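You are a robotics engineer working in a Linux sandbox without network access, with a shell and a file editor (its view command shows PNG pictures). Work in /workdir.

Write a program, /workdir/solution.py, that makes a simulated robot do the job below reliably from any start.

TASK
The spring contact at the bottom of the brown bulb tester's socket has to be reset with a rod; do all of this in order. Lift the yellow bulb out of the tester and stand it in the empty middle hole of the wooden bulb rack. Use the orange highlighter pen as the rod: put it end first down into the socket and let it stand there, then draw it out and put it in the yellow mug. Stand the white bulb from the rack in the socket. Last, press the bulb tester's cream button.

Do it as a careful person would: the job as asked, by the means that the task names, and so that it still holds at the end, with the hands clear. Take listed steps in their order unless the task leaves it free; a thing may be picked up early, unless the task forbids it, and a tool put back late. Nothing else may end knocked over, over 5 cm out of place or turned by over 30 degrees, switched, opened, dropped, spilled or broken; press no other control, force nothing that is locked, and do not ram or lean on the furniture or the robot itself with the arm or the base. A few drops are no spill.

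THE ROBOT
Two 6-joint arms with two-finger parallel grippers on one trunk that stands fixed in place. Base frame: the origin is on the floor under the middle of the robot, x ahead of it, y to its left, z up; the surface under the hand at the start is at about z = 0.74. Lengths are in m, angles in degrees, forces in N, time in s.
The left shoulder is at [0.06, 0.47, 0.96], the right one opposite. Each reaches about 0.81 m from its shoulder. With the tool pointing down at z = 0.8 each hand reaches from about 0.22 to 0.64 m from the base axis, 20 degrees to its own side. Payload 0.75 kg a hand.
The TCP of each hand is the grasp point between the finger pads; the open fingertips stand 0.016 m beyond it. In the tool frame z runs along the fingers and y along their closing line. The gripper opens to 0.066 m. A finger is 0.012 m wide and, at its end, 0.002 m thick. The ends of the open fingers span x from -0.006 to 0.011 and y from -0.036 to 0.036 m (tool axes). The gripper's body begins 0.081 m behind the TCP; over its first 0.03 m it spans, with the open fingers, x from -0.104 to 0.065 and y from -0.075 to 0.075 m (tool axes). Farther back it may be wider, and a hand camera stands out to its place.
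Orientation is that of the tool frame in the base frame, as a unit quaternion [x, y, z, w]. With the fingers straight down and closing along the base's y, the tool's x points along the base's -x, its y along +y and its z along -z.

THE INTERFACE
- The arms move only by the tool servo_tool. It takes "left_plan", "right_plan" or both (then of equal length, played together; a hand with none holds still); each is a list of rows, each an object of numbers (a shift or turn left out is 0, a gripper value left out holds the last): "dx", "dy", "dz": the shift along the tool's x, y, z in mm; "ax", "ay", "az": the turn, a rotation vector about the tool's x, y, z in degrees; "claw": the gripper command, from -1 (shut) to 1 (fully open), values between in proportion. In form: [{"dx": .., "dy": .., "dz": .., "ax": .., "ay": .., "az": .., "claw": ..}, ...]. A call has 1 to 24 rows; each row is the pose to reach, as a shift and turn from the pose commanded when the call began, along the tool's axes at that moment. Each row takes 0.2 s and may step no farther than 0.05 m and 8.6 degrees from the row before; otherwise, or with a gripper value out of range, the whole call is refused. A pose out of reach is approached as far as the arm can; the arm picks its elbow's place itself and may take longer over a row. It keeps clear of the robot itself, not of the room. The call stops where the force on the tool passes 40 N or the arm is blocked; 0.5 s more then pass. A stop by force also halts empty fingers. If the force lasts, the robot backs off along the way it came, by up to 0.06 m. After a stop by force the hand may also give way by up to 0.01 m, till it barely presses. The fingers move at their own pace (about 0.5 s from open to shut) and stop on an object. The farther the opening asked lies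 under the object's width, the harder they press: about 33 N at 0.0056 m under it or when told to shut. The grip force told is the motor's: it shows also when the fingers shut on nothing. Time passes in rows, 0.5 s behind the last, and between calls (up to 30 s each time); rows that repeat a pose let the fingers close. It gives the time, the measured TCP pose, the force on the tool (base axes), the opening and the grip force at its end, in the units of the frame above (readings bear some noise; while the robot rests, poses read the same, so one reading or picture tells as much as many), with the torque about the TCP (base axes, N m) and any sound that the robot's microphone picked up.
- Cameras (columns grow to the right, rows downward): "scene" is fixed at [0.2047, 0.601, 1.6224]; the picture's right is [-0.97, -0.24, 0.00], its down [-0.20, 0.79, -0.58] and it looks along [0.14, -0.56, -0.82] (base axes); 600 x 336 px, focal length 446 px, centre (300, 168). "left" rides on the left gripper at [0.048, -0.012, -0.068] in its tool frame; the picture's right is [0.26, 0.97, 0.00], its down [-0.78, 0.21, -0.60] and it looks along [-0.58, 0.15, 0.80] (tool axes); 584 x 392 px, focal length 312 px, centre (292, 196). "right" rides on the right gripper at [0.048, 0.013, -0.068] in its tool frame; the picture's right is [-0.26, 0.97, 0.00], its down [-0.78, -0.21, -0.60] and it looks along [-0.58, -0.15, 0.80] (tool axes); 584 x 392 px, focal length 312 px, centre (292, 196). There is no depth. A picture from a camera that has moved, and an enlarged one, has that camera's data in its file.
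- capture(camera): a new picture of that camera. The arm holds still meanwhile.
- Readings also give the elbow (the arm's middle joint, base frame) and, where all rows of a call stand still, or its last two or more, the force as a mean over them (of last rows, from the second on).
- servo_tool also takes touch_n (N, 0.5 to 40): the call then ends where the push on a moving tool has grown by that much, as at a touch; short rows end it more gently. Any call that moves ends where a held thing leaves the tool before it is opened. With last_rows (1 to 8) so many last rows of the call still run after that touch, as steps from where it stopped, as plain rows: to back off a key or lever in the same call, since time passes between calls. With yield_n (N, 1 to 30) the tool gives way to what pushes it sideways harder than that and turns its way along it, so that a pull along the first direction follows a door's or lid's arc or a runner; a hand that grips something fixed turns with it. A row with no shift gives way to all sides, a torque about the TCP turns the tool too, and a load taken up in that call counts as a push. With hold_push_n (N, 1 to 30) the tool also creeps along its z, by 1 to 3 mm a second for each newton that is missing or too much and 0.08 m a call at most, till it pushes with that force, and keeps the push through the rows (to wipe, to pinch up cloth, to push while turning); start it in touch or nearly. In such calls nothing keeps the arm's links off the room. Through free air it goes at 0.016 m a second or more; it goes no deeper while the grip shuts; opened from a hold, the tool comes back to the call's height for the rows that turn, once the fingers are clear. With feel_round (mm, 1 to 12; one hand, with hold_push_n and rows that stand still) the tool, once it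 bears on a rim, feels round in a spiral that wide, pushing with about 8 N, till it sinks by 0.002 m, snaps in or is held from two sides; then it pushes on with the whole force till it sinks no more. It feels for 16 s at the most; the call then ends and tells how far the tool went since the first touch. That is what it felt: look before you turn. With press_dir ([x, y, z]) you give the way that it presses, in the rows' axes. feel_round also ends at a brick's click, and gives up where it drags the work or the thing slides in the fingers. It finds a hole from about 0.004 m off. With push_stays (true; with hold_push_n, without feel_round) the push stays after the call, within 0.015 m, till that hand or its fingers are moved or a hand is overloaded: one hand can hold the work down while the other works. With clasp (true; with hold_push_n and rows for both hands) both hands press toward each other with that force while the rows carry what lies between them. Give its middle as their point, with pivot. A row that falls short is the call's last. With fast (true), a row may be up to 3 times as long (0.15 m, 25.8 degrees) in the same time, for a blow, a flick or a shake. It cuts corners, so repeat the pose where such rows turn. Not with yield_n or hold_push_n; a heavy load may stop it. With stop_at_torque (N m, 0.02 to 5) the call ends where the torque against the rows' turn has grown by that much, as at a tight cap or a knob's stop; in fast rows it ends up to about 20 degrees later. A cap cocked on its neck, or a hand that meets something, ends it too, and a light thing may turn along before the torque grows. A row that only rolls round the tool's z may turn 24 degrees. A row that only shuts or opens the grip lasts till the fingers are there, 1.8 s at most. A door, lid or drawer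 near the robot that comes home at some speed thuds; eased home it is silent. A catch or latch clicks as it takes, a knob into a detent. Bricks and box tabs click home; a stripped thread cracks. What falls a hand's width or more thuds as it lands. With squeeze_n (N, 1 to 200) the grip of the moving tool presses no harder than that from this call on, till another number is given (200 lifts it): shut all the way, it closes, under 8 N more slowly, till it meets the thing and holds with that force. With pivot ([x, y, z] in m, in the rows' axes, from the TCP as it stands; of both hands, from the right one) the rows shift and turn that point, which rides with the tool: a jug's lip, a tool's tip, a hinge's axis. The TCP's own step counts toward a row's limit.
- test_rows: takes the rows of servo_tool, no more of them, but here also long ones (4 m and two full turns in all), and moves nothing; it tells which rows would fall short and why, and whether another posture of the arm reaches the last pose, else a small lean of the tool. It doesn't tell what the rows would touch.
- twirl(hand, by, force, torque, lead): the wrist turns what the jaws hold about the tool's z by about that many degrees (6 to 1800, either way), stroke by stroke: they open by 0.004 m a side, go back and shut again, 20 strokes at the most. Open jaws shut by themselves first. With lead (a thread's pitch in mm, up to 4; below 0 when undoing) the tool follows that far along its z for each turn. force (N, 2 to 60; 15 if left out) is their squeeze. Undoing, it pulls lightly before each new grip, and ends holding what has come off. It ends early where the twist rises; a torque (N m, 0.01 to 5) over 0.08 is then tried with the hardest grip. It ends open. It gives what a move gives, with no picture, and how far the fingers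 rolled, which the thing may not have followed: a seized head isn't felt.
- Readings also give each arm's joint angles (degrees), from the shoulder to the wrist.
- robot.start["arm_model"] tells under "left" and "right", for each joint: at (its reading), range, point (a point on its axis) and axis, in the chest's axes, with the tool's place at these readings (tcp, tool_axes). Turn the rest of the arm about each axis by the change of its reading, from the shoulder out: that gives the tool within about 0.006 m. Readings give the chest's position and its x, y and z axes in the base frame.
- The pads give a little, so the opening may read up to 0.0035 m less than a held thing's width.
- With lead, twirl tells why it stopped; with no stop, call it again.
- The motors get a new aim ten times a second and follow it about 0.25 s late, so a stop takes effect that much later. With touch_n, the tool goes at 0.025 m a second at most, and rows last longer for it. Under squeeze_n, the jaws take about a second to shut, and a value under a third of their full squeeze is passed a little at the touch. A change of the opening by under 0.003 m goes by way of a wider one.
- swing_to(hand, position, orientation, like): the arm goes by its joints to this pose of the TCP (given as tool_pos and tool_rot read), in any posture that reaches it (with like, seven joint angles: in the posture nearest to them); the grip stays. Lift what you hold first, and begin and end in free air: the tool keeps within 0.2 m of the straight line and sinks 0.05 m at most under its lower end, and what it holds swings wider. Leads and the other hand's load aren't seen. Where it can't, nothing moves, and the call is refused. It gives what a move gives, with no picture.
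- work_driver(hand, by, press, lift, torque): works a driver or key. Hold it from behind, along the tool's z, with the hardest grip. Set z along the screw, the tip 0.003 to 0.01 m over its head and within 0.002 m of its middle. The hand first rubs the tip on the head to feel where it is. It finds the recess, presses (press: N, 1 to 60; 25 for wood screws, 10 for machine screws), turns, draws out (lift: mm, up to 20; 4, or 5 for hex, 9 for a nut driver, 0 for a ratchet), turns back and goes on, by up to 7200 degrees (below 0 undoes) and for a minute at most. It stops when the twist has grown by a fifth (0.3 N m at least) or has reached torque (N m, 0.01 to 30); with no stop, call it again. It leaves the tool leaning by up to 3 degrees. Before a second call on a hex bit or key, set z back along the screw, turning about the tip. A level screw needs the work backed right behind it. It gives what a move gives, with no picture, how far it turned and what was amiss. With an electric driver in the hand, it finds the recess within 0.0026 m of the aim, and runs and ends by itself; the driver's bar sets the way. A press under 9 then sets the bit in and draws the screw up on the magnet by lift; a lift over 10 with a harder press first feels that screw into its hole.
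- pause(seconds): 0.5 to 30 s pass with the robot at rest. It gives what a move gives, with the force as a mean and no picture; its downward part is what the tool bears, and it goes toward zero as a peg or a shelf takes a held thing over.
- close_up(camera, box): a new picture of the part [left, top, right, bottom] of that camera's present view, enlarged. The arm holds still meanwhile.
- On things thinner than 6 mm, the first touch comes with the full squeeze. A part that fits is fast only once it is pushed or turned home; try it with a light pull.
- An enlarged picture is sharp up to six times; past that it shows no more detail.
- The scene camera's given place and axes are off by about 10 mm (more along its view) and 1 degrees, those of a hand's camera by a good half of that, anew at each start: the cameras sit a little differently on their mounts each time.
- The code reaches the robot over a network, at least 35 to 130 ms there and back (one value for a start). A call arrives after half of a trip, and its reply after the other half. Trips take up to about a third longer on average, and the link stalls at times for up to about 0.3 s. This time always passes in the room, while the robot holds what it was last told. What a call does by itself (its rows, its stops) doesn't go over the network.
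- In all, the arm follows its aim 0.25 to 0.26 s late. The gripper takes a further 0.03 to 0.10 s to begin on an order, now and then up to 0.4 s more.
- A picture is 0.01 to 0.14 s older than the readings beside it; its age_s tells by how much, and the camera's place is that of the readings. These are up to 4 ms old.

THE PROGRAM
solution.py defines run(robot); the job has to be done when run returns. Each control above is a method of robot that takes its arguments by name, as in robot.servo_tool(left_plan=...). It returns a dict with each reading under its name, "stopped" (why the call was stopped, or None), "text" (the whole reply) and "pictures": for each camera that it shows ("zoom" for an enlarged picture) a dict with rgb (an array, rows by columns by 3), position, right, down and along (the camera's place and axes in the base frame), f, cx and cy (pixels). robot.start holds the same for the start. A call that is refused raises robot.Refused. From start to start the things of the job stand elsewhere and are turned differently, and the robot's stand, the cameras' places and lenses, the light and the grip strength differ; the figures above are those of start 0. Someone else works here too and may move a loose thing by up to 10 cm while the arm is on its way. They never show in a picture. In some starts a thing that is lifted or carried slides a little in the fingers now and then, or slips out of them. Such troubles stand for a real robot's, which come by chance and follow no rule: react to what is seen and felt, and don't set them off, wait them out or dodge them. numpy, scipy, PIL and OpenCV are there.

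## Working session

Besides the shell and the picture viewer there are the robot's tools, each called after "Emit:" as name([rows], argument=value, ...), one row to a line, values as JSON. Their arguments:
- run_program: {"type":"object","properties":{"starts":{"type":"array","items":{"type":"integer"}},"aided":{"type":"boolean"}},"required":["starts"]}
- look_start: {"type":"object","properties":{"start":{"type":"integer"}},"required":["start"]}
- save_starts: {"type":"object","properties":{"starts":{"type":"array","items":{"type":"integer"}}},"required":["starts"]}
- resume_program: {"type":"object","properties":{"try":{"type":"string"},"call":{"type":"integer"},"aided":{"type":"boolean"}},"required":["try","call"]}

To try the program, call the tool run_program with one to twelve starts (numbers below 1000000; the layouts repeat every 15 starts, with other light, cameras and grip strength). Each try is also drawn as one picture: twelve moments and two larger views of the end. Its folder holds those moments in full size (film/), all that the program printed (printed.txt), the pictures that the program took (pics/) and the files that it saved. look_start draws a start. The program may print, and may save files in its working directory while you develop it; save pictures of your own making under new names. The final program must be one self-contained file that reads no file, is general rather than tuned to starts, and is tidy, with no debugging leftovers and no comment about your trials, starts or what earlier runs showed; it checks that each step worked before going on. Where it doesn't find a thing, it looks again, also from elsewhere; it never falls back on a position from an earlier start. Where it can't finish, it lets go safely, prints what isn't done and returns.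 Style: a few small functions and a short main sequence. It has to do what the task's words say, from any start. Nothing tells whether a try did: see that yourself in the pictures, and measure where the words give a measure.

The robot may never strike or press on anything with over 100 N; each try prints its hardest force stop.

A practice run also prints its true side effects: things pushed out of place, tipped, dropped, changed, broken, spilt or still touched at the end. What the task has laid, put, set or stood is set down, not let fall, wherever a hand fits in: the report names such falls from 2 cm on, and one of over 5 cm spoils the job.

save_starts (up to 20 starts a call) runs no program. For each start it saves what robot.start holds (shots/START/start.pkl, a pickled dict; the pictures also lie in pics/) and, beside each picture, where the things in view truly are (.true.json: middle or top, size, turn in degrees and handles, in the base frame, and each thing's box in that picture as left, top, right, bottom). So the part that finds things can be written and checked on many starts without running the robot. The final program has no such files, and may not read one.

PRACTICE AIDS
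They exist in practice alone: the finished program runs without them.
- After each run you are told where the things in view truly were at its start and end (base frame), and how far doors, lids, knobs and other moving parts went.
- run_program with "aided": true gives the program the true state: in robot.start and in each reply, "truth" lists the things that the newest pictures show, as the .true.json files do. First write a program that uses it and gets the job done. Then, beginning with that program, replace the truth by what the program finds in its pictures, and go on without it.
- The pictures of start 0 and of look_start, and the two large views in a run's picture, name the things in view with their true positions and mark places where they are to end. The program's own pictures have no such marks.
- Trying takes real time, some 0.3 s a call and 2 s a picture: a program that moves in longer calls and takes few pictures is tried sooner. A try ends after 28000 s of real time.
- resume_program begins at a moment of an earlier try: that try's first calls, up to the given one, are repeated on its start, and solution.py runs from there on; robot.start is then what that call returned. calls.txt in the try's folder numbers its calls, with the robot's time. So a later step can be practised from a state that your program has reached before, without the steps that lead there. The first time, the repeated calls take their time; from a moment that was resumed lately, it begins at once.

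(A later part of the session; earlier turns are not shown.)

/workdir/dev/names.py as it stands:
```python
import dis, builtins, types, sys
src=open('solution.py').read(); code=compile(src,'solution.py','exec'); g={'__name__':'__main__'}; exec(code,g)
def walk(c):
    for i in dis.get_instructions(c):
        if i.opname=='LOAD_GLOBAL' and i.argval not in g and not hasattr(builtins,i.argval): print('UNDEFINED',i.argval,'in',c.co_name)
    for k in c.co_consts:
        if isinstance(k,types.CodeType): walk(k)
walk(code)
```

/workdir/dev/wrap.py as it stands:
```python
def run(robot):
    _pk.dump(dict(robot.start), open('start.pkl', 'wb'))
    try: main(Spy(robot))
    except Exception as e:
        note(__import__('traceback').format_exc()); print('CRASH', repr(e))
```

Emit:
run_program(starts=[1,0], aided=true)

```text
start 1: the program ran to its end; ended at 204 s after 104 calls; force stops 0; side effects: none; picture: runs/014_start1/film.png
truly, at the start (base frame, m): yellow light bulb middle [0.68, 0.15, 0.849], turned -90.0 degrees; bulb rack middle cup top [0.5, -0.05, 0.75], turned -90.0 degrees; highlighter middle [0.299, -0.061, 0.748], turned 165.0 degrees; bulb tester socket top [0.68, 0.15, 0.795], turned -90.0 degrees; mug middle [0.284, 0.157, 0.787], turned 98.0 degrees; white light bulb middle [0.5, 0.025, 0.804], turned -90.0 degrees; bulb tester test button middle [0.62, 0.11, 0.793], slid to -0.0 (shut 0.0, open 0.003); blue light bulb middle [0.5, -0.125, 0.804], turned -90.0 degrees; D battery middle [0.485, 0.225, 0.759], turned -90.0 degrees; teal nine volt battery middle [0.485, 0.145, 0.752], turned -90.0 degrees; rechargeable AA battery middle [0.475, 0.295, 0.751], turned -90.0 degrees; battery tray middle [0.51, 0.215,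 0.75], turned -90.0 degrees; AA battery middle [0.52, 0.145, 0.751], turned -90.0 degrees; C battery middle [0.535, 0.225, 0.756], turned -90.0 degrees; rechargeable AA battery middle [0.498, 0.295, 0.751], turned -90.0 degrees; AA battery middle [0.542, 0.145, 0.751], turned -90.0 degrees
truly, at the end (base frame, m): yellow light bulb middle [0.68, 0.15, 0.849], turned -90.0 degrees; bulb rack middle cup top [0.5, -0.05, 0.75], turned -90.0 degrees; highlighter middle [0.349, -0.005, 0.749], turned 142.0 degrees; bulb tester socket top [0.68, 0.15, 0.795], turned -90.0 degrees; mug middle [0.284, 0.157, 0.787], turned 98.0 degrees; white light bulb middle [0.5, 0.025, 0.804], turned -90.0 degrees; bulb tester test button middle [0.62, 0.11, 0.793], slid to -0.0 (shut 0.0, open 0.003); blue light bulb middle [0.5, -0.125, 0.804], turned -90.0 degrees; bulb rack middle [0.5, -0.05, 0.753], turned -90.0 degrees; video tape middle [0.505, -0.395, 0.777], turned -93.0 degrees; teal nine volt battery middle [0.485, 0.145, 0.752], turned -90.0 degrees; video tape middle [0.505, -0.395, 0.752], turned -88.0 degrees; AA battery middle [0.52, 0.145, 0.751], turned -90.0 degrees; bulk tape eraser erase button middle [0.572, -0.435, 0.778], slid to -0.0 (shut 0.0, open 0.003); label roll middle [0.49, -0.535, 0.754], turned -90.0 degrees; AA battery middle [0.542, 0.145, 0.751], turned -90.0 degrees
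truly, parts that move: bulb tester test button slides from 0 (shut) to 3 (open) mm: -0 at the start, -0 to -0 on the way, -0 at the end; battery charger start button slides from 0 (shut) to 3 (open) mm: -0 at the start, -0 to -0 on the way, -0 at the end; battery charger lid turns from 0 (shut) to 100 (open) degrees: -0 at the start, -0 to -0 on the way, -0 at the end; tape rewinder lid turns from 0 (shut) to 100 (open) degrees: -0 at the start, -0 to -0 on the way, -0 at the end; battery tester test button slides from 0 (shut) to 3 (open) mm: -0 at the start, -0 to -0 on the way, -0 at the end; battery tester plus contact slides from 0 (shut) to 1 (open) mm: -0 at the start, -0 to -0 on the way, -0 at the end; battery tester sliding contact slides from 0 (shut) to 20 (open) mm: 0 at the start, 0 to 0 on the way, 0 at the end; bulk tape eraser erase button slides from 0 (shut) to 3 (open) mm: -0 at the start, -0 to -0 on the way, -0 at the end

start 0: the program ran to its end; ended at 208 s after 112 calls; force stops 0; side effects: none; picture: runs/014_start0/film.png
truly, at the start (base frame, m): yellow light bulb middle [0.68, 0.15, 0.849], turned -90.0 degrees; bulb rack middle cup top [0.5, -0.05, 0.75], turned -90.0 degrees; highlighter middle [0.31, -0.07, 0.748], turned -174.0 degrees; bulb tester socket top [0.68, 0.15, 0.795], turned -90.0 degrees; mug middle [0.262, 0.264, 0.787], turned 36.0 degrees; white light bulb middle [0.5, 0.025, 0.804], turned -90.0 degrees; bulb tester test button middle [0.62, 0.11, 0.793], slid to -0.0 (shut 0.0, open 0.003); blue light bulb middle [0.5, -0.125, 0.804], turned -90.0 degrees; bulb rack middle [0.5, -0.05, 0.753], turned -90.0 degrees; D battery middle [0.485, 0.225, 0.759], turned -90.0 degrees; teal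 nine volt battery middle [0.485, 0.145, 0.752], turned -90.0 degrees; rechargeable AA battery middle [0.475, 0.295, 0.751], turned -90.0 degrees; rechargeable AA battery middle [0.498, 0.295, 0.751], turned -90.0 degrees; battery tray middle [0.51, 0.215, 0.75], turned -90.0 degrees; AA battery middle [0.52, 0.145, 0.751], turned -90.0 degrees; battery tester test button middle [0.487, 0.372, 0.771], slid to -0.0 (shut 0.0, open 0.003)
truly, at the end (base frame, m): yellow light bulb middle [0.68, 0.15, 0.849], turned -90.0 degrees; bulb rack middle cup top [0.5, -0.05, 0.75], turned -90.0 degrees; highlighter middle [0.314, -0.069, 0.748], turned -175.0 degrees; bulb tester socket top [0.68, 0.15, 0.795], turned -90.0 degrees; mug middle [0.262, 0.264, 0.787], turned 36.0 degrees; white light bulb middle [0.5, 0.025, 0.804], turned -90.0 degrees; bulb tester test button middle [0.62, 0.11, 0.793], slid to -0.0 (shut 0.0, open 0.003); blue light bulb middle [0.5, -0.125, 0.804], turned -90.0 degrees; bulb rack middle [0.5, -0.05, 0.753], turned -90.0 degrees; video tape middle [0.505, -0.395, 0.777], turned -93.0 degrees; video tape middle [0.505, -0.395, 0.752], turned -88.0 degrees; teal nine volt battery middle [0.485, 0.145, 0.752], turned -90.0 degrees; bulk tape eraser erase button middle [0.572, -0.435, 0.778], slid to -0.0 (shut 0.0, open 0.003); label roll middle [0.49, -0.535, 0.754], turned -90.0 degrees; AA battery middle [0.52, 0.145, 0.751], turned -90.0 degrees; AA battery middle [0.542, 0.145, 0.751], turned -90.0 degrees
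truly, parts that move: bulb tester test button slides from 0 (shut) to 3 (open) mm: -0 at the start, -0 to -0 on the way, -0 at the end; battery tester test button slides from 0 (shut) to 3 (open) mm: -0 at the start, -0 to -0 on the way, -0 at the end; bulk tape eraser erase button slides from 0 (shut) to 3 (open) mm: -0 at the start, -0 to -0 on the way, -0 at the end; battery charger start button slides from 0 (shut) to 3 (open) mm: -0 at the start, -0 to -0 on the way, -0 at the end; battery charger lid turns from 0 (shut) to 100 (open) degrees: -0 at the start, -0 to -0 on the way, -0 at the end; tape rewinder lid turns from 0 (shut) to 100 (open) degrees: -0 at the start, -0 to -0 on the way, -0 at the end; battery tester plus contact slides from 0 (shut) to 1 (open) mm: -0 at the start, -0 to -0 on the way, -0 at the end; battery tester sliding contact slides from 0 (shut) to 20 (open) mm: 0 at the start, 0 to 0 on the way, 0 at the end
```

```bash
cd /workdir && ./lg 014_start0 0 999 "TEXT|carry|spot|find|width" | sed 's/0\././g' | cut -c1-100; ./lg 014_start1 0 999 "TEXT|carry|spot|find|width| N "
```

```text
[3] N arrive 8.2 [-.7 . -2.6] [-.17 -.03 1.06 .68 -1.03 -.71]
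[4] N wait 9.3 [-.9 .1 -3.2] [-.17 . .88 .68 -.89 -.71]
[5] N wait 1.3 [-1.1 -.2 -3.9] [-.14 -.02 .78 .63 -.77 -.64]
[6] N wait 11.9 [-1.1 -.2 -4.4] [-.15 -.1 .88 .69 -.89 -.68]
[7] N wait 16.5 [-1.5 -.4 -6.] [-.17 -.16 .76 1. -.83 -.98]
[8] N right 18.7 [-1.5 -.6 -6.7] [-.15 -.22 .73 .98 -.75 -.95]
[9] N right 2.9 [-.8 . -7.1] [-.04 -.3 .75 -.18 -.63 .46]
[10] N right 23.1 [-1.2 -.2 -7.8] [. -.26 .54 -.24 -.46 .54]
[11] N zero1 23.9 [-1.3 -.2 -8.1] [. -.32 .68 -.2 -.68 .54]
[12] N zero1 24.7 [-1.3 -.3 -8.3] [-.04 -.34 .66 .12 -.63 .18]
[13] N zero1 25.4 [-1.2 -.2 -8.5] [-.06 -.36 .66 .14 -.6 .16]
[14] N zero1 26.3 [-1.3 -.3 -8.8] [-.04 -.36 .61 .12 -.55 .19]
[15] N zero1 27.1 [-1.3 -.3 -9.] [-.04 -.37 .58 .12 -.52 .19]
[16] N zero1 27.9 [-1.5 -.5 -8.9] [-.01 -.34 .55 .08 -.51 .24]
[17] N wait 3.5 [-1.6 -.7 -9.4] [-. -.42 .65 .11 -.64 .23]
[18] N zero10 33.0 [-1.7 -.9 -1.2] [.02 -.46 .57 .08 -.52 .28]
[19] N zero10 35.6 [-1.8 -1. -1.6] [.04 -.46 .5 .05 -.44 .31]
[20] N zero10 38.2 [-1.8 -1. -1.9] [.02 -.48 .49 .16 -.42 .11]
[21] N zero10 4.8 [-1.8 -1.1 -11.2] [.03 -.51 .48 .14 -.38 .13]
[22] N zero10 43.4 [-2. -1.1 -11.4] [.04 -.47 .37 .13 -.31 .15]
[23] N wait 46.0 [-2. -1.1 -11.7] [.04 -.48 .34 .12 -.26 .15]
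[25] N down2 48.4 [-2. -1.5 -1.3] [.13 -.48 .6 -.25 -.56 .58]
[27] N down2 5.8 [-2.3 -1.3 -1.1] [.14 -.33 .32 -.33 -.32 .66]
[29] N down2 53.1 [-2.2 -1.3 -8.6] [.14 -.28 .52 -.31 -.57 .63]
[31] N down2 55.5 [-2.2 -1.2 -8.9] [.09 -.27 .43 -.07 -.46 .44]
[33] N down2 57.9 [-2. -1.2 -7.4] [.09 -.17 .45 -.09 -.44 .42]
[35] N down2 6.3 [-1.7 -1.6 -5.7] [.07 -.06 .46 .13 -.28 .12]
[37] N down2 62.6 [-1.9 -1.7 -5.8] [.09 -.03 .38 .1 -.24 .16]
[39] N down2 65.0 [-2.2 -1.3 -5.1] [.07 .13 .22 .13 -.24 .11]
[55] GRIP pen 1.593 (90, 0) -.307 [-58. 67. 49. -11. 49. -58.] [-19. 66. 62. -138. 46. 148.]
[65] take miss [-.2 -.4 .3] [-13.2 21.3 3.8]
[67] P held [46.2 -.3 12.8]
[69] P up [.314, -.07, .788] 3 .014
[70] P wait [.314, -.071, .791] 3 .014
[71] P wait [.315, -.071, .793] 3 .014
[72] P wait [.315, -.072, .795] 3 .014
[87] GRIP pen 11.556 (90, 0) .200 [-66. 66. 5. -5. 54. 11.] [-33. 67. 64. 149. 45. -158.]
[98] take miss [2.7 4.6 -4.7] [-1.8 6.1 4.8]
[99] take miss [.6 -.5 -.1] [1.2 -3.2 3.8]
[101] P held [22.8 .9 11.1]
[103] P up [.31, -.071, .784] 5 .015
[104] P wait [.311, -.073, .788] 4 .015
[105] P wait [.311, -.074, .791] 4 .015
[106] P wait [.311, -.074, .792] 4 .015
[49] GRIP pen 11.412 (90, 0) 0.342 [-63. 57. 69. -21. 41. 145.] [-19. 66. 62. -138. 46. 148.]
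[59] take miss [2.2 2.8 -0.6] [2.5 -4.1 4.5]
[60] take miss [-0.3 -0. -0.9] [9.3 -17.1 -7.8]
[62] P held [45.7 0.4 16.4]
[64] P up [0.299, -0.061, 0.788] 1 0.015
[65] P wait [0.281, -0.068, 0.748] 18 0.0
[66] P wait [0.281, -0.068, 0.748] 18 0.0
[67] P wait [0.281, -0.068, 0.748] 18 0.0
[70] STOPPED stopped in row 1 (left hand): the held thing left the tool; the commanded pose is now the measured one
[83] GRIP pen 11.886 (90, 0) 0.286 [-64. 61. 60. -17. 49. 143.] [-33. 67. 64. 149. 46. -158.]
[91] MOVED pen [0.281, -0.068, 0.748] [0.349, -0.005, 0.749] 162.0 142.0
[93] P held [45.7 0.4 16.4]
[95] P up [0.349, -0.005, 0.749] 0 0.040
[96] P wait [0.349, -0.005, 0.749] 0 0.040
[97] P wait [0.349, -0.005, 0.749] 0 0.040
[98] P wait [0.349, -0.005, 0.749] 0 0.040
```

```bash
cd /workdir && ls . src dev runs | head -150 && wc -l src/*.py && cat build.sh lg
```

```text
.:
__pycache__
build.sh
dev
lg
old
pics
runs
shots
solution.py
src
start0
truthlist.py
view

dev:
__pycache__
cal.py
cal2.pkl
cal5.pkl
cal9.pkl
calib
e1.py
e2.py
e3.py
e4.py
e5.py
hook.py
kin.py
mock.py
mot.py
motion.py
names.py
none.py
prog.py
recal.py
sfm.py
sfm4.pkl
sfm6.pkl
sheet.py
t1.py
t10.py
t11.py
t12.py
t13.py
t14.py
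t15.py
t16.py
t17.py
t18.py
t2.py
t20.py
t21.py
t22.py
t23.py
t24.py
t25.py
t26.py
t27.py
t28.py
t29.py
t3.py
t4.py
t5.py
t6.py
t7.py
t8.py
t9.py
wrap.py

runs:
002_start4
003_start0
003_start4
003_start6
004_start1
005_start2
005_start5
005_start9
006_start5
007_start5
008_start0
008_start1
008_start2
008_start3
009_start0
009_start2
010_start0
012_start1
012_start10
012_start13
012_start14
012_start3
012_start8
013_start1
013_start14
013_start3
013_start8
014_start0
014_start1

src:
a_arm.py
b_view.py
c_shape.py
d_things.py
e_poses.py
f_plan.py
g_job.py
  219 src/a_arm.py
  145 src/b_view.py
  102 src/c_shape.py
  115 src/d_things.py
   15 src/e_poses.py
   50 src/f_plan.py
  287 src/g_job.py
  933 total
#!/bin/bash
# usage: build.sh [experiment.py]
cd /workdir
cat src/*.py dev/hook.py > dev/prog.py
cat dev/prog.py ${1:-dev/wrap.py} > solution.py
python3 -m py_compile solution.py
python3 dev/names.py
#!/bin/bash
# lg RUN FROM TO [exclude-regex]
awk -v a=$2 -v b=$3 '{n=substr($1,2)+0} n>=a && n<=b' /workdir/runs/$1/log.txt | grep -Ev "${4:-TEXT}" | sed -E 's/ +/ /g; s/\[ /[/g; s/ \]/]/g; s/from guess//; s/highlighter/pen/g; s/\.0,/,/g; s/\.0\]/]/g; s/([0-9]\.[0-9]{3})[0-9]/\1/g' | cut -c1-150
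```

```bash
cd /workdir && cat src/a_arm.py src/b_view.py
```

```text
"""Reset the bulb tester's contact with the highlighter, change its bulb and press its button.

The left hand does the work. The right hand's camera watches each insertion from two sides, so
that the held thing is steered by its seen offset from the hole, not by the arm's readings.
"""
from copy import copy
from dataclasses import dataclass, field, replace
from functools import cached_property
from itertools import product
from operator import itemgetter

import cv2
import numpy as np
from scipy.spatial.transform import Rotation

UP = np.array([0.0, 0.0, 1.0])
TABLE = 0.74
OPEN, TIP = 0.066, 0.016


class Failed(Exception):
    """A step cannot be done."""


# ---------------------------------------------------------------- geometry

def norm(v):
    return float(np.linalg.norm(v))


def unit(v):
    v = np.asarray(v, float)
    return v / np.maximum(np.linalg.norm(v, axis=-1, keepdims=True), 1e-12)


def flat(v):
    return np.asarray(v) * [1, 1, 0]


def turn(rotation_vector):
    return cv2.Rodrigues(np.asarray(rotation_vector, float))[0]


def turn_vector(matrix):
    return Rotation.from_matrix(matrix).as_rotvec()


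def angle(a, b):
    return float(np.degrees(np.arccos(np.clip(unit(a) @ unit(b), -1, 1))))


def swing(a, b):
    """The smallest turn that takes direction a to direction b."""
    return turn(unit(np.cross(a, b + np.array([1e-9, 2e-9, 0]))) * np.radians(angle(a, b)))


def bearing(v):
    return float(np.degrees(np.arctan2(v[1], v[0])))


def heading(azimuth, dip=0.0):
    a, d = np.radians([azimuth, dip])
    return np.array([np.cos(a) * np.cos(d), np.sin(a) * np.cos(d), -np.sin(d)])


def tool(azimuth, lean, roll=0.0):
    """Tool axes whose fingers lean from straight down toward an azimuth."""
    return Rotation.from_euler("ZYZ", [azimuth, 180 - lean, roll], degrees=True).as_matrix()


def robust_fit(residuals, start, scales, noise):
    """Minimise outlier-laden residuals; the unknowns have a standard normal prior."""
    x, eye = np.array(start, float), np.eye(len(start))
    for scale in scales:
        r = residuals(x)
        slope = np.array([(residuals(x + 1e-3 * e) - r) / 1e-3 for e in eye]).T
        step = np.zeros(len(x))
        for _ in range(6):
            weight = (noise * max(scale, 1) * (1 + ((r + slope @ step) / scale) ** 2)) ** -2.0
            step = -np.linalg.solve((slope.T * weight) @ slope + eye, slope.T @ (weight * r) + x)
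        x += step
    return x


# ---------------------------------------------------------------- arms

class Arm:
    """One arm: its kinematics, its calibration and moves that allow for the joints' friction."""

    LIMITS = np.array([[-170, -90, 8, -170, 10, -170], [170, 78, 160, 170, 122, 170]])

    def __init__(self, robot, side, readings):
        self.robot, self.side, self.readings = robot, side, readings
        model = robot.start["arm_model"][side]
        points = np.array(model["point"][1::2] + [model["tcp"]]) + robot.start["chest position"]
        self.shoulder, self.links = points[0], np.linalg.norm(np.diff(points, axis=0), axis=1)
        self.zero, self.way, self.clicked = np.zeros(6), np.zeros(6), False
        # How far the command must be ahead of each joint to turn it down, and to turn it up.
        self.lead = np.radians([[-0.14, -2.2, -0.4, -0.3, -0.5, -0.3], [0.14, 0.3, 0.6, 0.3, 0.1, 0.3]])
        place, axes = self.aim = self.reading()
        picture = robot.start["pictures"][side]
        self.mount = (picture["position"] - place) @ axes, axes.T @ camera_axes(picture)

    def read(self, name):
        return np.array(self.readings[f"{self.side}_{name}"])

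    def reading(self):
        return self.read("tool_pos"), Rotation.from_quat(self.read("tool_rot")).as_matrix()

    def forward(self, joints):
        upper, fore = (turn(joints[0] * UP) @ turn([0, pitch, 0]) for pitch in np.cumsum(joints[1:3]))
        axes = fore @ turn(joints[3] * UP) @ turn([0, joints[4], 0]) @ turn(joints[5] * UP)
        return self.shoulder + self.links @ [upper[:, 2], fore[:, 2], axes[:, 2]], axes

    def inverse(self, place, axes):
        """Joint angles for a pose, elbow up; the elbow is straight where it is out of reach."""
        a, b, hand = self.links
        wrist = place - hand * axes[:, 2] - self.shoulder
        yaw = np.arctan2(wrist[1], wrist[0])
        bend = np.arccos(np.clip((wrist @ wrist - a * a - b * b) / (2 * a * b), -1, 1))
        pitch = np.radians(angle(wrist, UP)) - np.arctan2(b * np.sin(bend), a + b * np.cos(bend))
        m = (turn(yaw * UP) @ turn([0, pitch + bend, 0])).T @ axes
        return np.r_[yaw, pitch, bend, np.arctan2([m[1, 2], norm(m[:2, 2]), m[2, 1]], [m[0, 2], m[2, 2], -m[2, 0]])]

    def room(self, joints):
        """How many degrees these joint angles are from their limits."""
        return ((np.degrees(joints - self.zero) - self.LIMITS) * [[1], [-1]]).min()

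    def joints(self):
        return self.inverse(*self.reading()) + self.zero

    def pose(self):
        return self.forward(self.joints())

    def send(self, poses, claw=None, **options):
        """Command these poses, one to a row. False if the call was stopped or fell short."""
        for first in range(0, len(poses), 24):
            place, axes = self.aim
            rows = []
            for p, a in poses[first:first + 24]:
                row = np.r_[1000 * (p - place) @ axes, np.degrees(turn_vector(axes.T @ a))]
                rows.append(dict(zip(("dx", "dy", "dz", "ax", "ay", "az"), row.tolist())))
                if claw is not None:
                    rows[-1]["claw"] = claw
            self.readings.update(self.robot.servo_tool(**{f"{self.side}_plan": rows}, **options))
            self.aim = p, a
            self.clicked |= "click" in self.readings["text"]
            if self.readings["stopped"] or "out of reach" in self.readings["text"]:
                self.aim = self.reading()
                return False
        return True

    def follow(self, path, **options):
        """Go along joint angles, commanding each joint ahead by what friction holds it back."""
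        if self.room(path[-1]) < 0:
            raise Failed(f"the {self.side} hand does not reach that far")
        lead = np.clip(self.inverse(*self.aim) + self.zero - path[0], self.lead[0] - 0.012, self.lead[1] + 0.012)
        poses = [self.aim]
        for before, joints in zip(path, path[1:]):
            way = np.where(np.abs(joints - before) > 5e-4, np.sign(joints - before), self.way)
            lead = np.where(way != self.way, np.where(way < 0, *self.lead), lead)
            self.way = way
            poses += between(poses[-1], self.forward(joints + lead - self.zero), 0.045, 8)
        done = self.send(poses[1:], **options)
        if done:
            surprise = self.inverse(*self.aim) + self.zero - self.joints() - np.where(self.way < 0, *self.lead)
            turned = self.way * (self.joints() - path[0]) > 0.002
            self.lead += turned * np.clip(surprise, -0.008, 0.008) * (0.4 + 0.1 * np.outer([-1, 1], self.way))
        return done

    def move(self, place, axes, step=0.008, straight=True):
        """Go to a pose. Friction can pass for a force and stop the arm, so it goes on while it gains ground."""
        for _ in range(4):
            first, last, distance = self.joints(), self.inverse(place, axes), norm(place - self.pose()[0])
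            if straight:
                path = [first] + [self.inverse(*pose) for pose in between(self.pose(), (place, axes), step, 4)]
            else:
                path = np.linspace(first, last, int(max(distance, norm(last - first) / 4) / step) + 2)
            if self.follow(path) or norm(place - self.pose()[0]) > distance - 0.002:
                break

    def travel(self, place, axes):
        """Go to a pose by turning all joints evenly."""
        self.move(place, axes, 0.035, straight=False)

    def grip(self, width, **options):
        self.send([self.aim], claw=float(np.clip(2 * width / OPEN - 1, -1, 1)), **options)

    def holds(self, thing):
        return abs(self.read("grip_width") + 0.002 - 2 * thing.radius) < 0.006

    def wait(self, seconds):
        self.readings.update(self.robot.pause(seconds=seconds))

    def camera(self, joints):
        place, axes = self.forward(joints)
        return place + axes @ self.mount[0], axes @ self.mount[1]

    def look(self, at=None, span=0.16):
        """A picture from this hand; with a point, one enlarged to so many metres around it."""
        self.wait(0.5)
        eye, axes = self.camera(self.joints())
        if at is not None:
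            whole = View(self.robot.start["pictures"][self.side], eye, axes)
            half = whole.size / 2 * np.clip(whole.f * span / norm(at - eye) / whole.size[1], 1 / 6, 0.9)
            middle = np.clip(whole.project(at), half, whole.size - half)
            box = [int(v) for v in np.r_[middle - half, middle + half]]
            return View(self.robot.close_up(camera=self.side, box=box)["pictures"]["zoom"], eye, axes)
        return View(self.robot.capture(camera=self.side)["pictures"][self.side], eye, axes)


def between(first, last, metres, degrees):
    """Poses from just after the first to the last, in steps no longer than given."""
    twist = turn_vector(last[1] @ first[1].T)
    count = int(max(norm(last[0] - first[0]) / metres, np.degrees(norm(twist)) / degrees)) + 1
    return [(first[0] + part * (last[0] - first[0]), turn(part * twist) @ first[1])
            for part in np.arange(1, count + 1) / count]


# ---------------------------------------------------------------- pictures

def camera_axes(picture):
    return np.array([picture["right"], picture["down"], picture["along"]]).T


def sample(image, pixels):
    """The image's values at an array of pixel positions; zero outside of it."""
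    grid = pixels.reshape(len(pixels), -1, 2).astype(np.float32)
    return cv2.remap(image, grid, None, cv2.INTER_LINEAR).reshape(*pixels.shape[:-1], -1)


class View:
    """A picture with the place and the axes of its camera."""

    WAYS = 16

    def __init__(self, picture, eye, axes):
        self.rgb, self.f, self.eye, self.axes = np.asarray(picture["rgb"]), picture["f"], eye, axes
        self.centre = np.array([picture["cx"], picture["cy"]]) - 0.5
        self.size = np.array(self.rgb.shape[1::-1])

    @cached_property
    def colours(self):
        """Hue, saturation and value, with the pale bench top taken as white."""
        smooth = cv2.GaussianBlur(self.rgb.astype(np.float32), (0, 0), 1.0)
        white = np.median(smooth[smooth.min(2) >= np.percentile(smooth.min(2), 75)], axis=0)
        return cv2.cvtColor(smooth / white, cv2.COLOR_RGB2HSV)

    @cached_property
    def slopes(self):
        smooth = cv2.GaussianBlur(np.sqrt(self.rgb.astype(np.float32) * 400), (0, 0), 1.0)
        return [cv2.Sobel(smooth, cv2.CV_32F, *d, scale=1 / 8) for d in ((1, 0), (0, 1))]

    @cached_property
    def edges(self):
        """For each direction, how clear an edge across it lies at or next to each pixel."""
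        ways = np.arange(self.WAYS, dtype=np.float32) * np.pi / self.WAYS
        maps = [cv2.dilate(clearness(*self.slopes, np.cos(way), np.sin(way)), None) for way in ways]
        return [np.pad(edges[1:-1, 1:-1], 1, constant_values=0.3) for edges in maps]

    def project(self, points):
        local = (points - self.eye) @ self.axes
        return self.centre + self.f * local[..., :2] / np.maximum(local[..., 2:], 1e-3)

    def local_rays(self, pixels):
        return np.insert((pixels - self.centre) / self.f, 2, 1.0, axis=-1)

    def meet(self, pixels, level, normal=UP):
        """Where the rays through these pixels meet a plane."""
        rays = self.local_rays(pixels) @ self.axes.T
        return self.eye + rays * ((level - self.eye @ normal) / (rays @ normal))[..., None]

    def trace(self, points, tangents):
        """Pixels of outline points and the directions across the outline there."""
        pixels = self.project(points)
        return pixels, unit(self.project(points + 1e-4 * tangents) - pixels)[:, ::-1] * [1, -1]

    def votes(self, pixels, across, reach):
        """How well an outline lies on edges, for each shift of it by up to so many pixels."""
        ways = np.rint(np.arctan2(across[:, 1], across[:, 0]) * self.WAYS / np.pi).astype(int) % self.WAYS
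        size = (2 * reach + 1,) * 2
        return sum(cv2.getRectSubPix(self.edges[w], size, p) for w, p in zip(ways, pixels.tolist())) / len(ways)

    def nearest_edges(self, pixels, across, reach):
        """For each outline point: how far across it the best edge lies, and its clearness."""
        steps = np.linspace(-reach, reach, int(8 * reach) + 1)
        slopes = [sample(slope, pixels[:, None] + steps[:, None] * across[:, None]) for slope in self.slopes]
        edge = cv2.GaussianBlur(clearness(*slopes, *across.T[:, :, None, None]), (9, 1), 2)
        peaks = edge[:, 1:-1] * (edge[:, 1:-1] >= np.maximum(edge[:, :-2], edge[:, 2:]))
        best = np.argmax(peaks * np.exp(-(steps[1:-1] / reach) ** 2), axis=1)
        return steps[best + 1], peaks[np.arange(len(best)), best]


def clearness(dx, dy, u, v):
    """From 0 to 1: how clearly the colour changes in the direction (u, v), and in no other."""
    right, wrong = (np.sqrt(np.einsum("...c,...c", d, d) / 3) for d in (dx * u + dy * v, dy * u - dx * v))
    edge = np.maximum(right - 1.5 * wrong, 0)
    return edge / (edge + 2)


def feature_matches(views, masks):
    """Picture numbers and camera rays of the features that pairs of pictures have in common."""
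    sift, matcher, found, matches = cv2.SIFT_create(600, contrastThreshold=0.02), cv2.BFMatcher(), [], []
    for view, mask in zip(views, masks):
        keys, looks = sift.detectAndCompute(cv2.cvtColor(view.rgb, cv2.COLOR_RGB2GRAY), mask)
        found.append((view.local_rays(cv2.KeyPoint_convert(keys) - 0.25), looks))
    for i, j in zip(*np.triu_indices(len(views), 1)):
        pairs = [(a.queryIdx, a.trainIdx) for a, b in matcher.knnMatch(found[i][1], found[j][1], k=2)
                 if a.distance < 0.7 * b.distance]
        if len(pairs) < 15 or norm(views[i].eye - views[j].eye) < 0.04:
            continue
        a, b = (found[k][0][list(numbers)] for k, numbers in zip((i, j), zip(*pairs)))
        _, agree = cv2.findEssentialMat(a[:, :2], b[:, :2], np.eye(3), cv2.RANSAC, 0.999, 1 / views[i].f)
        if agree is not None and agree.sum() >= 12:
            matches += [(i, j, a[k], b[k]) for k in np.flatnonzero(agree)]
    return [np.array(column) for column in zip(*matches)]


def finger_corners(arm, fingers):
    """The pixels of the two fingertips' corners in a mask of the open fingers."""
    view = View(arm.robot.start["pictures"][arm.side], *arm.mount)
    labels = cv2.connectedComponents(fingers)[1]
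    corners = []
    for corner in FINGER_CORNERS:
        u, v = view.project(corner - [0, 0, 0.028]).astype(int)
        near = labels[v - 20:v + 20, u - 20:u + 20].ravel()
        pixels = np.argwhere(labels == 1 + np.bincount(near, minlength=2)[1:].argmax())[:, ::-1]
        corners.append(pixels[np.argmax(view.meet(pixels, corner[1], np.eye(3)[1]) @ [0.6, 0, 1])])
    return view.local_rays(np.array(corners))[:, :2]


FINGER_CORNERS = np.array([[0.008, -0.0335, 0.016], [0.008, 0.0335, 0.016]])


def calibrate(arms, shots):
    """Find each arm's joint zeros and camera mount from (arm, joint angles, view) shots."""
    fingers = {}
    for arm in arms:
        grey = np.sort([v.rgb.mean(2) for a, _, v in shots if a is arm], axis=0)[-2:].mean(0)
        fingers[arm] = cv2.threshold(grey.astype(np.uint8), 0, 1, cv2.THRESH_BINARY_INV + cv2.THRESH_OTSU)[1]
    masks = [1 - cv2.dilate(fingers[arm], np.ones((9, 9))) for arm, _, _ in shots]
    first, second, rays_a, rays_b = feature_matches([view for _, _, view in shots], masks)
    corners = np.vstack([finger_corners(arm, fingers[arm]) for arm in arms])
    spread = np.repeat([0.008, 0.04, 0.005, 0.008], 3)
    given, f = [arm.mount for arm in arms], shots[0][2].f

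    def residuals(x):
        for arm, (place, axes), change in zip(arms, given, x.reshape(2, -1) * spread):
            arm.zero, arm.mount = change[:6], (place + change[6:9], turn(change[9:]) @ axes)
        for arm, joints, view in shots:
            view.eye, view.axes = arm.camera(joints + arm.zero)
        eyes, axes = (np.array(k) for k in zip(*[(view.eye, view.axes) for _, _, view in shots]))
        a, b = np.einsum("nij,nj->ni", axes[first], rays_a), np.einsum("nij,nj->ni", axes[second], rays_b)
        normal_a, normal_b = (np.cross(eyes[first] - eyes[second], ray) for ray in (a, b))
        off_line = (normal_a * b).sum(1) / np.sqrt((normal_a ** 2 + normal_b ** 2).sum(1))
        tips = np.vstack([(FINGER_CORNERS - arm.mount[0]) @ arm.mount[1] for arm in arms])
        return f * np.r_[off_line, (tips[:, :2] / tips[:, 2:] - corners).ravel() / 3]

    noise = np.r_[np.full(len(first), 2.0), np.full(corners.size, 0.5)]
    left_over = residuals(robust_fit(residuals, np.zeros(24), (20, 8, 3, 1.5, 1, 1), noise))
    note('calibration', len(first), np.median(np.abs(left_over)), (left_over[-8:] * 3).round(1), *[np.degrees(a.zero) for a in arms], *[(a.mount[0] - g[0]) * 1000 for a, g in zip(arms, given)])
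    return np.median(np.abs(left_over))
```

```bash
cd /workdir && cat src/c_shape.py src/d_things.py src/e_poses.py src/f_plan.py
```

```text
# ---------------------------------------------------------------- round things

class Shape:
    """A turned solid, in mm: its side as (height, radius), its rims as (height, radius, arc).

    A rim's arc faces the eye; with a radius below zero it lies on the far side.
    """

    def __init__(self, side, rims=(), spacing=1.0):
        rows = []
        for a, b in zip(np.array(side), np.array(side[1:])):
            count = max(1, round(norm(b - a) / spacing))
            rows += [np.r_[(a + (b - a) * (k + 0.5) / count) / 1000, unit(b - a)] for k in range(count)]
        self.side = np.array(rows)
        self.rims = [(h / 1000, r / 1000, np.linspace(-arc / 2, arc / 2, int(arc * abs(r) / spacing))[:, None])
                     for h, r, arc in np.reshape(rims, (-1, 3)) * [1, 1, np.pi / 180]]

    def above(self, height):
        part = copy(self)
        part.side, part.rims = self.side[self.side[:, 0] > height], [r for r in self.rims if r[0] > height]
        return part

    def flipped(self):
        other = copy(self)
        other.side, other.rims = self.side * [-1, 1, 1, -1], [(-h, *rest) for h, *rest in self.rims]
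        return other

    def outline(self, origin, axis, eye):
        """Points and tangents of the edges that an eye sees of it."""
        eye_height = (eye - origin) @ axis
        out = eye - origin - eye_height * axis
        toward, beside = unit(out), np.cross(axis, unit(out))
        height, radius, rise, widen = self.side.T
        cosine = (rise * radius - widen * (height - eye_height)) / (rise * norm(out) + 1e-9)
        seen = np.tile(np.abs(cosine) < 1, 2)
        around = np.arccos(np.clip(cosine, -1, 1))
        around = np.r_[around, -around][seen, None]
        height, radius, rise, widen = np.tile(self.side, (2, 1))[seen].T[:, :, None]
        spoke = np.cos(around) * toward + np.sin(around) * beside
        points = [origin + height * axis + radius * spoke]
        tangents = [unit(np.cross(rise * spoke - widen * axis, points[0] - eye))]
        for height, radius, around in self.rims:
            spoke = np.cos(around) * toward + np.sin(around) * beside
            points.append(origin + height * axis + radius * spoke)
            tangents.append(np.cross(axis, spoke))
        return np.vstack(points), np.vstack(tangents)


def spread(reach, step):
    return np.arange(-round(reach / step), round(reach / step) + 1) * step


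def search(view, shape, origin, axis, reach, lean):
    """Shift a shape, and lean it across the view, to where its outline fits best."""
    sight, distance = unit(origin - view.eye), norm(origin - view.eye)
    span, found = int(reach * view.f / distance) + 1, []
    for depth in spread(reach, 100 * distance ** 2 / view.f):
        for leaning in spread(lean, 3):
            pose = origin + depth * sight, turn(sight * np.radians(leaning)) @ axis
            pixels, across = view.trace(*shape.outline(*pose, view.eye))
            _, score, _, shift = cv2.minMaxLoc(view.votes(pixels[::2], across[::2], span))
            found.append((score - 0.001 * abs(leaning), np.array(shift) - span, *pose))
    _, shift, origin, axis = max(found, key=lambda f: f[0])
    return view.meet(view.project(origin) + shift, origin @ sight, sight), axis


def refine(views, shape, origin, axis, lean):
    """Fit a shape to the edges near its outline. Gives its origin, its axis and how well it fits."""
    sideways = np.linalg.svd(axis[None])[2][1:] * np.radians(lean)

    def moved(x, points):
        return (points - origin) @ turn(x[3:] @ sideways).T + origin + 0.005 * x[:3]

    x = np.zeros(5)
    for reach in (6, 4, 3, 2.5):
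        now = moved(x, origin), turn(x[3:] @ sideways) @ axis
        parts, in_view = [], 0
        for view in views:
            points, tangents = shape.outline(*now, view.eye)
            pixels, across = view.trace(points, tangents)
            in_view += np.all((pixels > 0) & (pixels < view.size), axis=1).sum()
            offset, clear = view.nearest_edges(pixels, across, reach)
            unmoved = (points - now[0]) @ turn(x[3:] @ sideways) + origin
            parts.append((view, unmoved, across, (pixels * across).sum(1) + offset, clear))

        def residuals(y):
            return np.concatenate([(v.project(moved(y, p)) * n).sum(1) - goal for v, p, n, goal, _ in parts])

        clear = np.concatenate([part[-1] for part in parts])
        x = robust_fit(residuals, x, [reach / 2], 1.5 / (clear + 1e-3))
    fit = clear @ np.exp(-(residuals(x) / 1.5) ** 2) / max(in_view, 0.6 * len(clear))
    return moved(x, origin), turn(x[3:] @ sideways) @ axis, float(fit)


def locate(views, shape, origin, axis=UP, reach=0.015, lean=0.0):
    """Find a shape within so many metres and degrees of a pose: in each view, then in all."""
    found = [search(view, shape, origin, axis, reach, lean) for view in views]
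    weights = [np.eye(3) - 0.99 * np.outer(*[unit(origin - view.eye)] * 2) for view in views]
    origin, axis = sum(np.array(pose) @ weight for pose, weight in zip(found, weights)) @ np.linalg.inv(sum(weights))
    return refine(views, shape, origin, unit(axis), lean / 3)


# ---------------------------------------------------------------- the things

BULB = Shape([(-74, 12.7), (-52, 12.6), (-36.4, 14.9), (-14.5, 26.6), (0, 29.8), (15, 25.8), (26, 15), (30, 0)],
             [(h, 12.7, 120) for h in (-50.8, -53.3, -58.2, -63.2, -68.2, -75)])
PEN = Shape([(-61, 6.3), (-57.5, 8.45), (-19.3, 8.45), (-16.6, 8), (61, 8)],
            [(-61, 6.3, 360), (-19.3, 8.3, 160), (-16.6, 8, 160), (52.6, 8, 160), (61, 8, 360)])
SOCKET = Shape([(-26.8, 20.85), (-2, 20.85), (0, 17.6)],
               [(0, 17.6, 360), (-2, 20.85, 180), (-26.8, 20.85, 170), (-2.1, -14.6, 170)])
CUP = Shape([(-18, 18.8), (0, 18.8)], [(0, 18.8, 360), (0, 14.1, 360), (-18, 18.8, 170)])
MUG = Shape([(-70, 39), (0, 39)], [(0, 39, 360)], spacing=1.5)
BUTTON = Shape([(-4.4, 12), (0, 12)], [(0, 12, 360), (-4.4, 12, 170)], spacing=0.5)


@dataclass
class Patch:
    """A patch of colour that gives a thing away: its ranges of hue, saturation, value and size."""

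    colour: tuple
    level: float
    length: tuple
    width: tuple
    reach: float            # how far from its middle the thing may be

    BENCH = np.mgrid[0.12:0.85:0.002, -0.45:0.55:0.002, 0:1].squeeze().T

    def covers(self, view, points):
        return sample(cv2.inRange(view.colours, *np.transpose(self.colour)), view.project(points)) > 127

    def places(self, view):
        """The middle and the long direction of each such patch in a picture."""
        plan = self.covers(view, self.BENCH + self.level * UP).astype(np.uint8)
        plan = cv2.morphologyEx(cv2.morphologyEx(plan, cv2.MORPH_OPEN, None), cv2.MORPH_CLOSE, np.ones((7, 7)))
        for border in cv2.findContours(plan, cv2.RETR_EXTERNAL, cv2.CHAIN_APPROX_SIMPLE)[0]:
            points = self.BENCH[border[:, 0, 1], border[:, 0, 0], :2]
            middle, (a, b), azimuth = cv2.minAreaRect(points.astype(np.float32))
            if self.length[0] < max(a, b) < self.length[1] and self.width[0] < min(a, b) < self.width[1]:
                yield np.r_[middle, 0], heading(azimuth + 90 * (a < b))


AMBER = Patch(((36, 46), (0.6, 1), (0.3, 1.1)), TABLE + 0.125, (0.05, 0.2), (0.04, 0.09), 0.03)
BLUE = Patch(((210, 245), (0.35, 1), (0.1, 0.7)), TABLE + 0.08, (0.05, 0.2), (0.04, 0.09), 0.03)
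ORANGE = Patch(((14, 27), (0.52, 1), (0.55, 2)), TABLE + 0.008, (0.09, 0.15), (0.007, 0.03), 0.02)
YELLOW = Patch(((43, 58), (0.45, 1), (0.35, 2)), TABLE + 0.07, (0.06, 0.18), (0.025, 0.13), 0.06)
BROWN = Patch(((15, 28), (0.3, 0.56), (0.3, 0.85)), TABLE + 0.05, (0.1, 0.22), (0.09, 0.2), 0.08)
WOOD = Patch(((29, 40), (0.28, 0.62), (0.4, 1.3)), TABLE + 0.01, (0.19, 0.26), (0.04, 0.11), 0.025)


@dataclass(eq=False)
class Thing:
    """Something round, and where it was last seen. A hole's origin is the middle of its rim."""

    name: str
    shape: Shape
    patch: Patch
    height: float           # of the origin over the bench, where it is sought
    depth: float            # from the origin down to its foot or floor
    radius: float
    hold: float = 0.0       # from the origin up to where it is gripped
    play: float = 0.0015    # how far off a hole's middle a thing may go in
    sides: tuple = ()       # from where to watch a hole: degrees off the right arm's direction, dip, distance
    opposite: object = None  # the thing at the other end of the same patch
    home: object = None     # the hole that it stands in where it is sought
    hole: object = None     # the hole that it stands in
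    origin: object = None
    axis: object = field(default_factory=UP.copy)

    def foot(self):
        return self.origin - self.depth * self.axis

    def lies(self):
        return bool(self.axis[2] < 0.5)

    def stands_in(self, hole):
        offset = self.foot() - hole.foot()
        return norm(flat(offset)) < hole.radius and offset[2] < 0.006

    def ends(self):
        """Copies of it for each end that could be taken as its top."""
        return [replace(self)] + [replace(self, shape=self.shape.flipped(), axis=-self.axis)] * self.lies()

    def opening(self):
        return min(OPEN, 2 * self.radius + 0.024)

    def handle(self, axes):
        """Where the TCP goes to grip it, with the fingertips no lower than what it lies on."""
        reach = np.max([-axes[2] @ (x, y * self.opening(), TIP) for x in (-0.004, 0.009) for y in (-0.5, 0.5)])
        short = max(0, reach - self.radius) / max(0.5, -axes[2, 2]) if self.lies() else 0
        return self.origin + self.hold * self.axis - axes @ [0.003, 0, short]

    def spot(self, views, reach, lean=0.0):
        """Look for it near where it is believed to be."""
        shape = self.shape.above(self.hole.depth - self.depth) if self.hole else self.shape
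        origin, axis, fit = locate(views, shape, self.origin, self.axis, reach, lean)
        spotted(self, views, origin, axis, fit, reach, lean)
        if fit > 0.22:
            self.origin, self.axis = origin, axis
        return fit > 0.22

    def find(self, arm, view):
        """Look for it anywhere in a view: by its patch first, then closely by its shape."""
        found, level, lying = [], TABLE + self.height, self.height < self.depth
        for middle, along in self.patch.places(view):
            if self.opposite:
                middle += flat(middle - self.opposite.origin)
            near = arm.look(middle + level * UP, 0.2)
            for axis in (along, -along) if lying else [UP]:
                origin, axis, fit = locate([near], self.shape, middle + level * UP, axis, self.patch.reach, 6 * lying)
                found_one(self, view, near, middle + level * UP, origin, axis, fit)
                found.append((fit, near.meet(near.project(origin), level), axis))
        fit, origin, axis = max(found, key=itemgetter(0), default=(0, None, None))
        if fit > 0.35:
            self.origin, self.axis = origin, axis
        return fit > 0.35


# ---------------------------------------------------------------- choosing hand poses

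# TCP position, then the tool's azimuth, lean and roll.
SURVEY = {
    "right": [(0.28, -0.05, 1.05, 30, 5, 0), (0.35, -0.05, 1.05, 30, 30, 50), (0.35, -0.08, 1.05, 30, 30, -50),
              (0.38, 0.05, 1.0, 25, 40, 0), (0.55, -0.17, 1.0, 80, 40, 0), (0.36, -0.24, 0.98, 65, 30, 0),
              (0.27, -0.05, 0.98, 10, 30, 0), (0.3, -0.28, 1.08, 50, 5, 0), (0.27, -0.2, 1.0, 85, -10, 0)],
    "left": [(0.45, 0.25, 1.1, -80, 5, 0), (0.4, 0.2, 1.08, -30, 30, 60), (0.4, 0.17, 1.08, -30, 30, -60),
             (0.55, 0.22, 1.0, -30, 30, 0), (0.4, 0.12, 0.98, -45, 25, 0), (0.3, 0.1, 0.98, -20, 10, 0),
             (0.3, 0.1, 1.1, 0, 0, 0), (0.25, 0.28, 1.1, -60, 0, 0)]}
LOOKOUTS = [(0.38, -0.08, 1.06, 42, 0), (0.33, -0.2, 1.1, 100, -5), (0.3, -0.05, 1.06, 100, 0),
            (0.25, -0.12, 1.08, 45, -12), (0.47, -0.2, 1.08, 80, 0), (0.33, -0.32, 1.08, 100, 0)]
PARK = {"left": (0.33, 0.36, 1.07, -20, 10), "right": (0.33, -0.38, 1.07, 20, 10)}
HIGH = 1.0

# Points on the open hand, from its cross-sections in mm.
HAND = np.array([(x, y * side, z) for z, back, front, inner, outer in [
    (-15, -13, 19, 30, 44), (-30, -18, 25, 30, 49), (-45, -22, 36, 30, 54), (-62, -22, 30, 30, 56),
    (-70, 36, 60, 0, 24), (-81, -104, 65, 0, 75), (-110, -104, 65, 0, 75), (-160, -40, 40, 0, 40),
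    (-220, -40, 40, 0, 40)]
    for x in np.linspace(back, front, 9) for y in np.linspace(inner, outer, 4) for side in (-1, 1)]) / 1000


def pose_of(row):
    return np.array(row[:3]), tool(*row[3:])


def awkwardness(arm, place, axes, others):
    """Grows as a pose nears the arm's limits, the table, the robot's beam or other things."""
    joints = [arm.inverse(place + lift * UP, axes) for lift in (0, 0.05)]
    points = place + HAND @ axes.T
    gaps = [np.min(points[:, 2] - np.where(points[:, 0] < 0.17, 0.84, TABLE))]
    gaps += [np.linalg.norm(points - t.origin, axis=1).min() - t.radius for t in others]
    room, gap = min(map(arm.room, joints)), min(gaps)
    if room <= 0 or gap <= 0:
        return np.inf
    slant = axes[2, 1] ** 2 * (12 if place[2] < TABLE + 0.04 else 1)
    return 10 / room + 0.02 / gap + slant + 0.2 * joints[0][3] ** 2 + 0.7 / joints[0][2] ** 2


def best_axes(arm, thing, axes, along, others):
    """The handiest tool axes, with their awkwardness, that have a thing's axis as these have `along`."""
    axes = swing(along, thing.axis) @ axes
    choices = [turn(spin * thing.axis) @ axes for spin in np.radians(range(0, 360, 6))]
    return min(((awkwardness(arm, thing.handle(a), a, others), a) for a in choices), key=itemgetter(0))


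def above(arm, place, axes):
    """The pose at travelling height over a place, drawn in as far as the arm's reach asks."""
    place = flat(place) + HIGH * UP
    while arm.inverse(place, axes)[2] < np.radians(35):
        place = place + 0.005 * unit(flat(arm.shoulder - place))
    return place, axes


def watch_pose(arm, target, side, dip, distance):
    """A pose from which the hand's camera sees a target, as nearly from that side as the arm reaches."""
    poses = []
    for give in np.arange(0, 1, 0.05):
        azimuth = bearing(target - arm.shoulder) + side * (1 - give / 2)
        axes = tool(azimuth + 10, 62 - dip)
        poses.append((target - (distance + 0.3 * give) * heading(azimuth, dip) - axes @ arm.mount[0], axes))
    return max(poses, key=lambda pose: min(8, arm.room(arm.inverse(*pose))))
```

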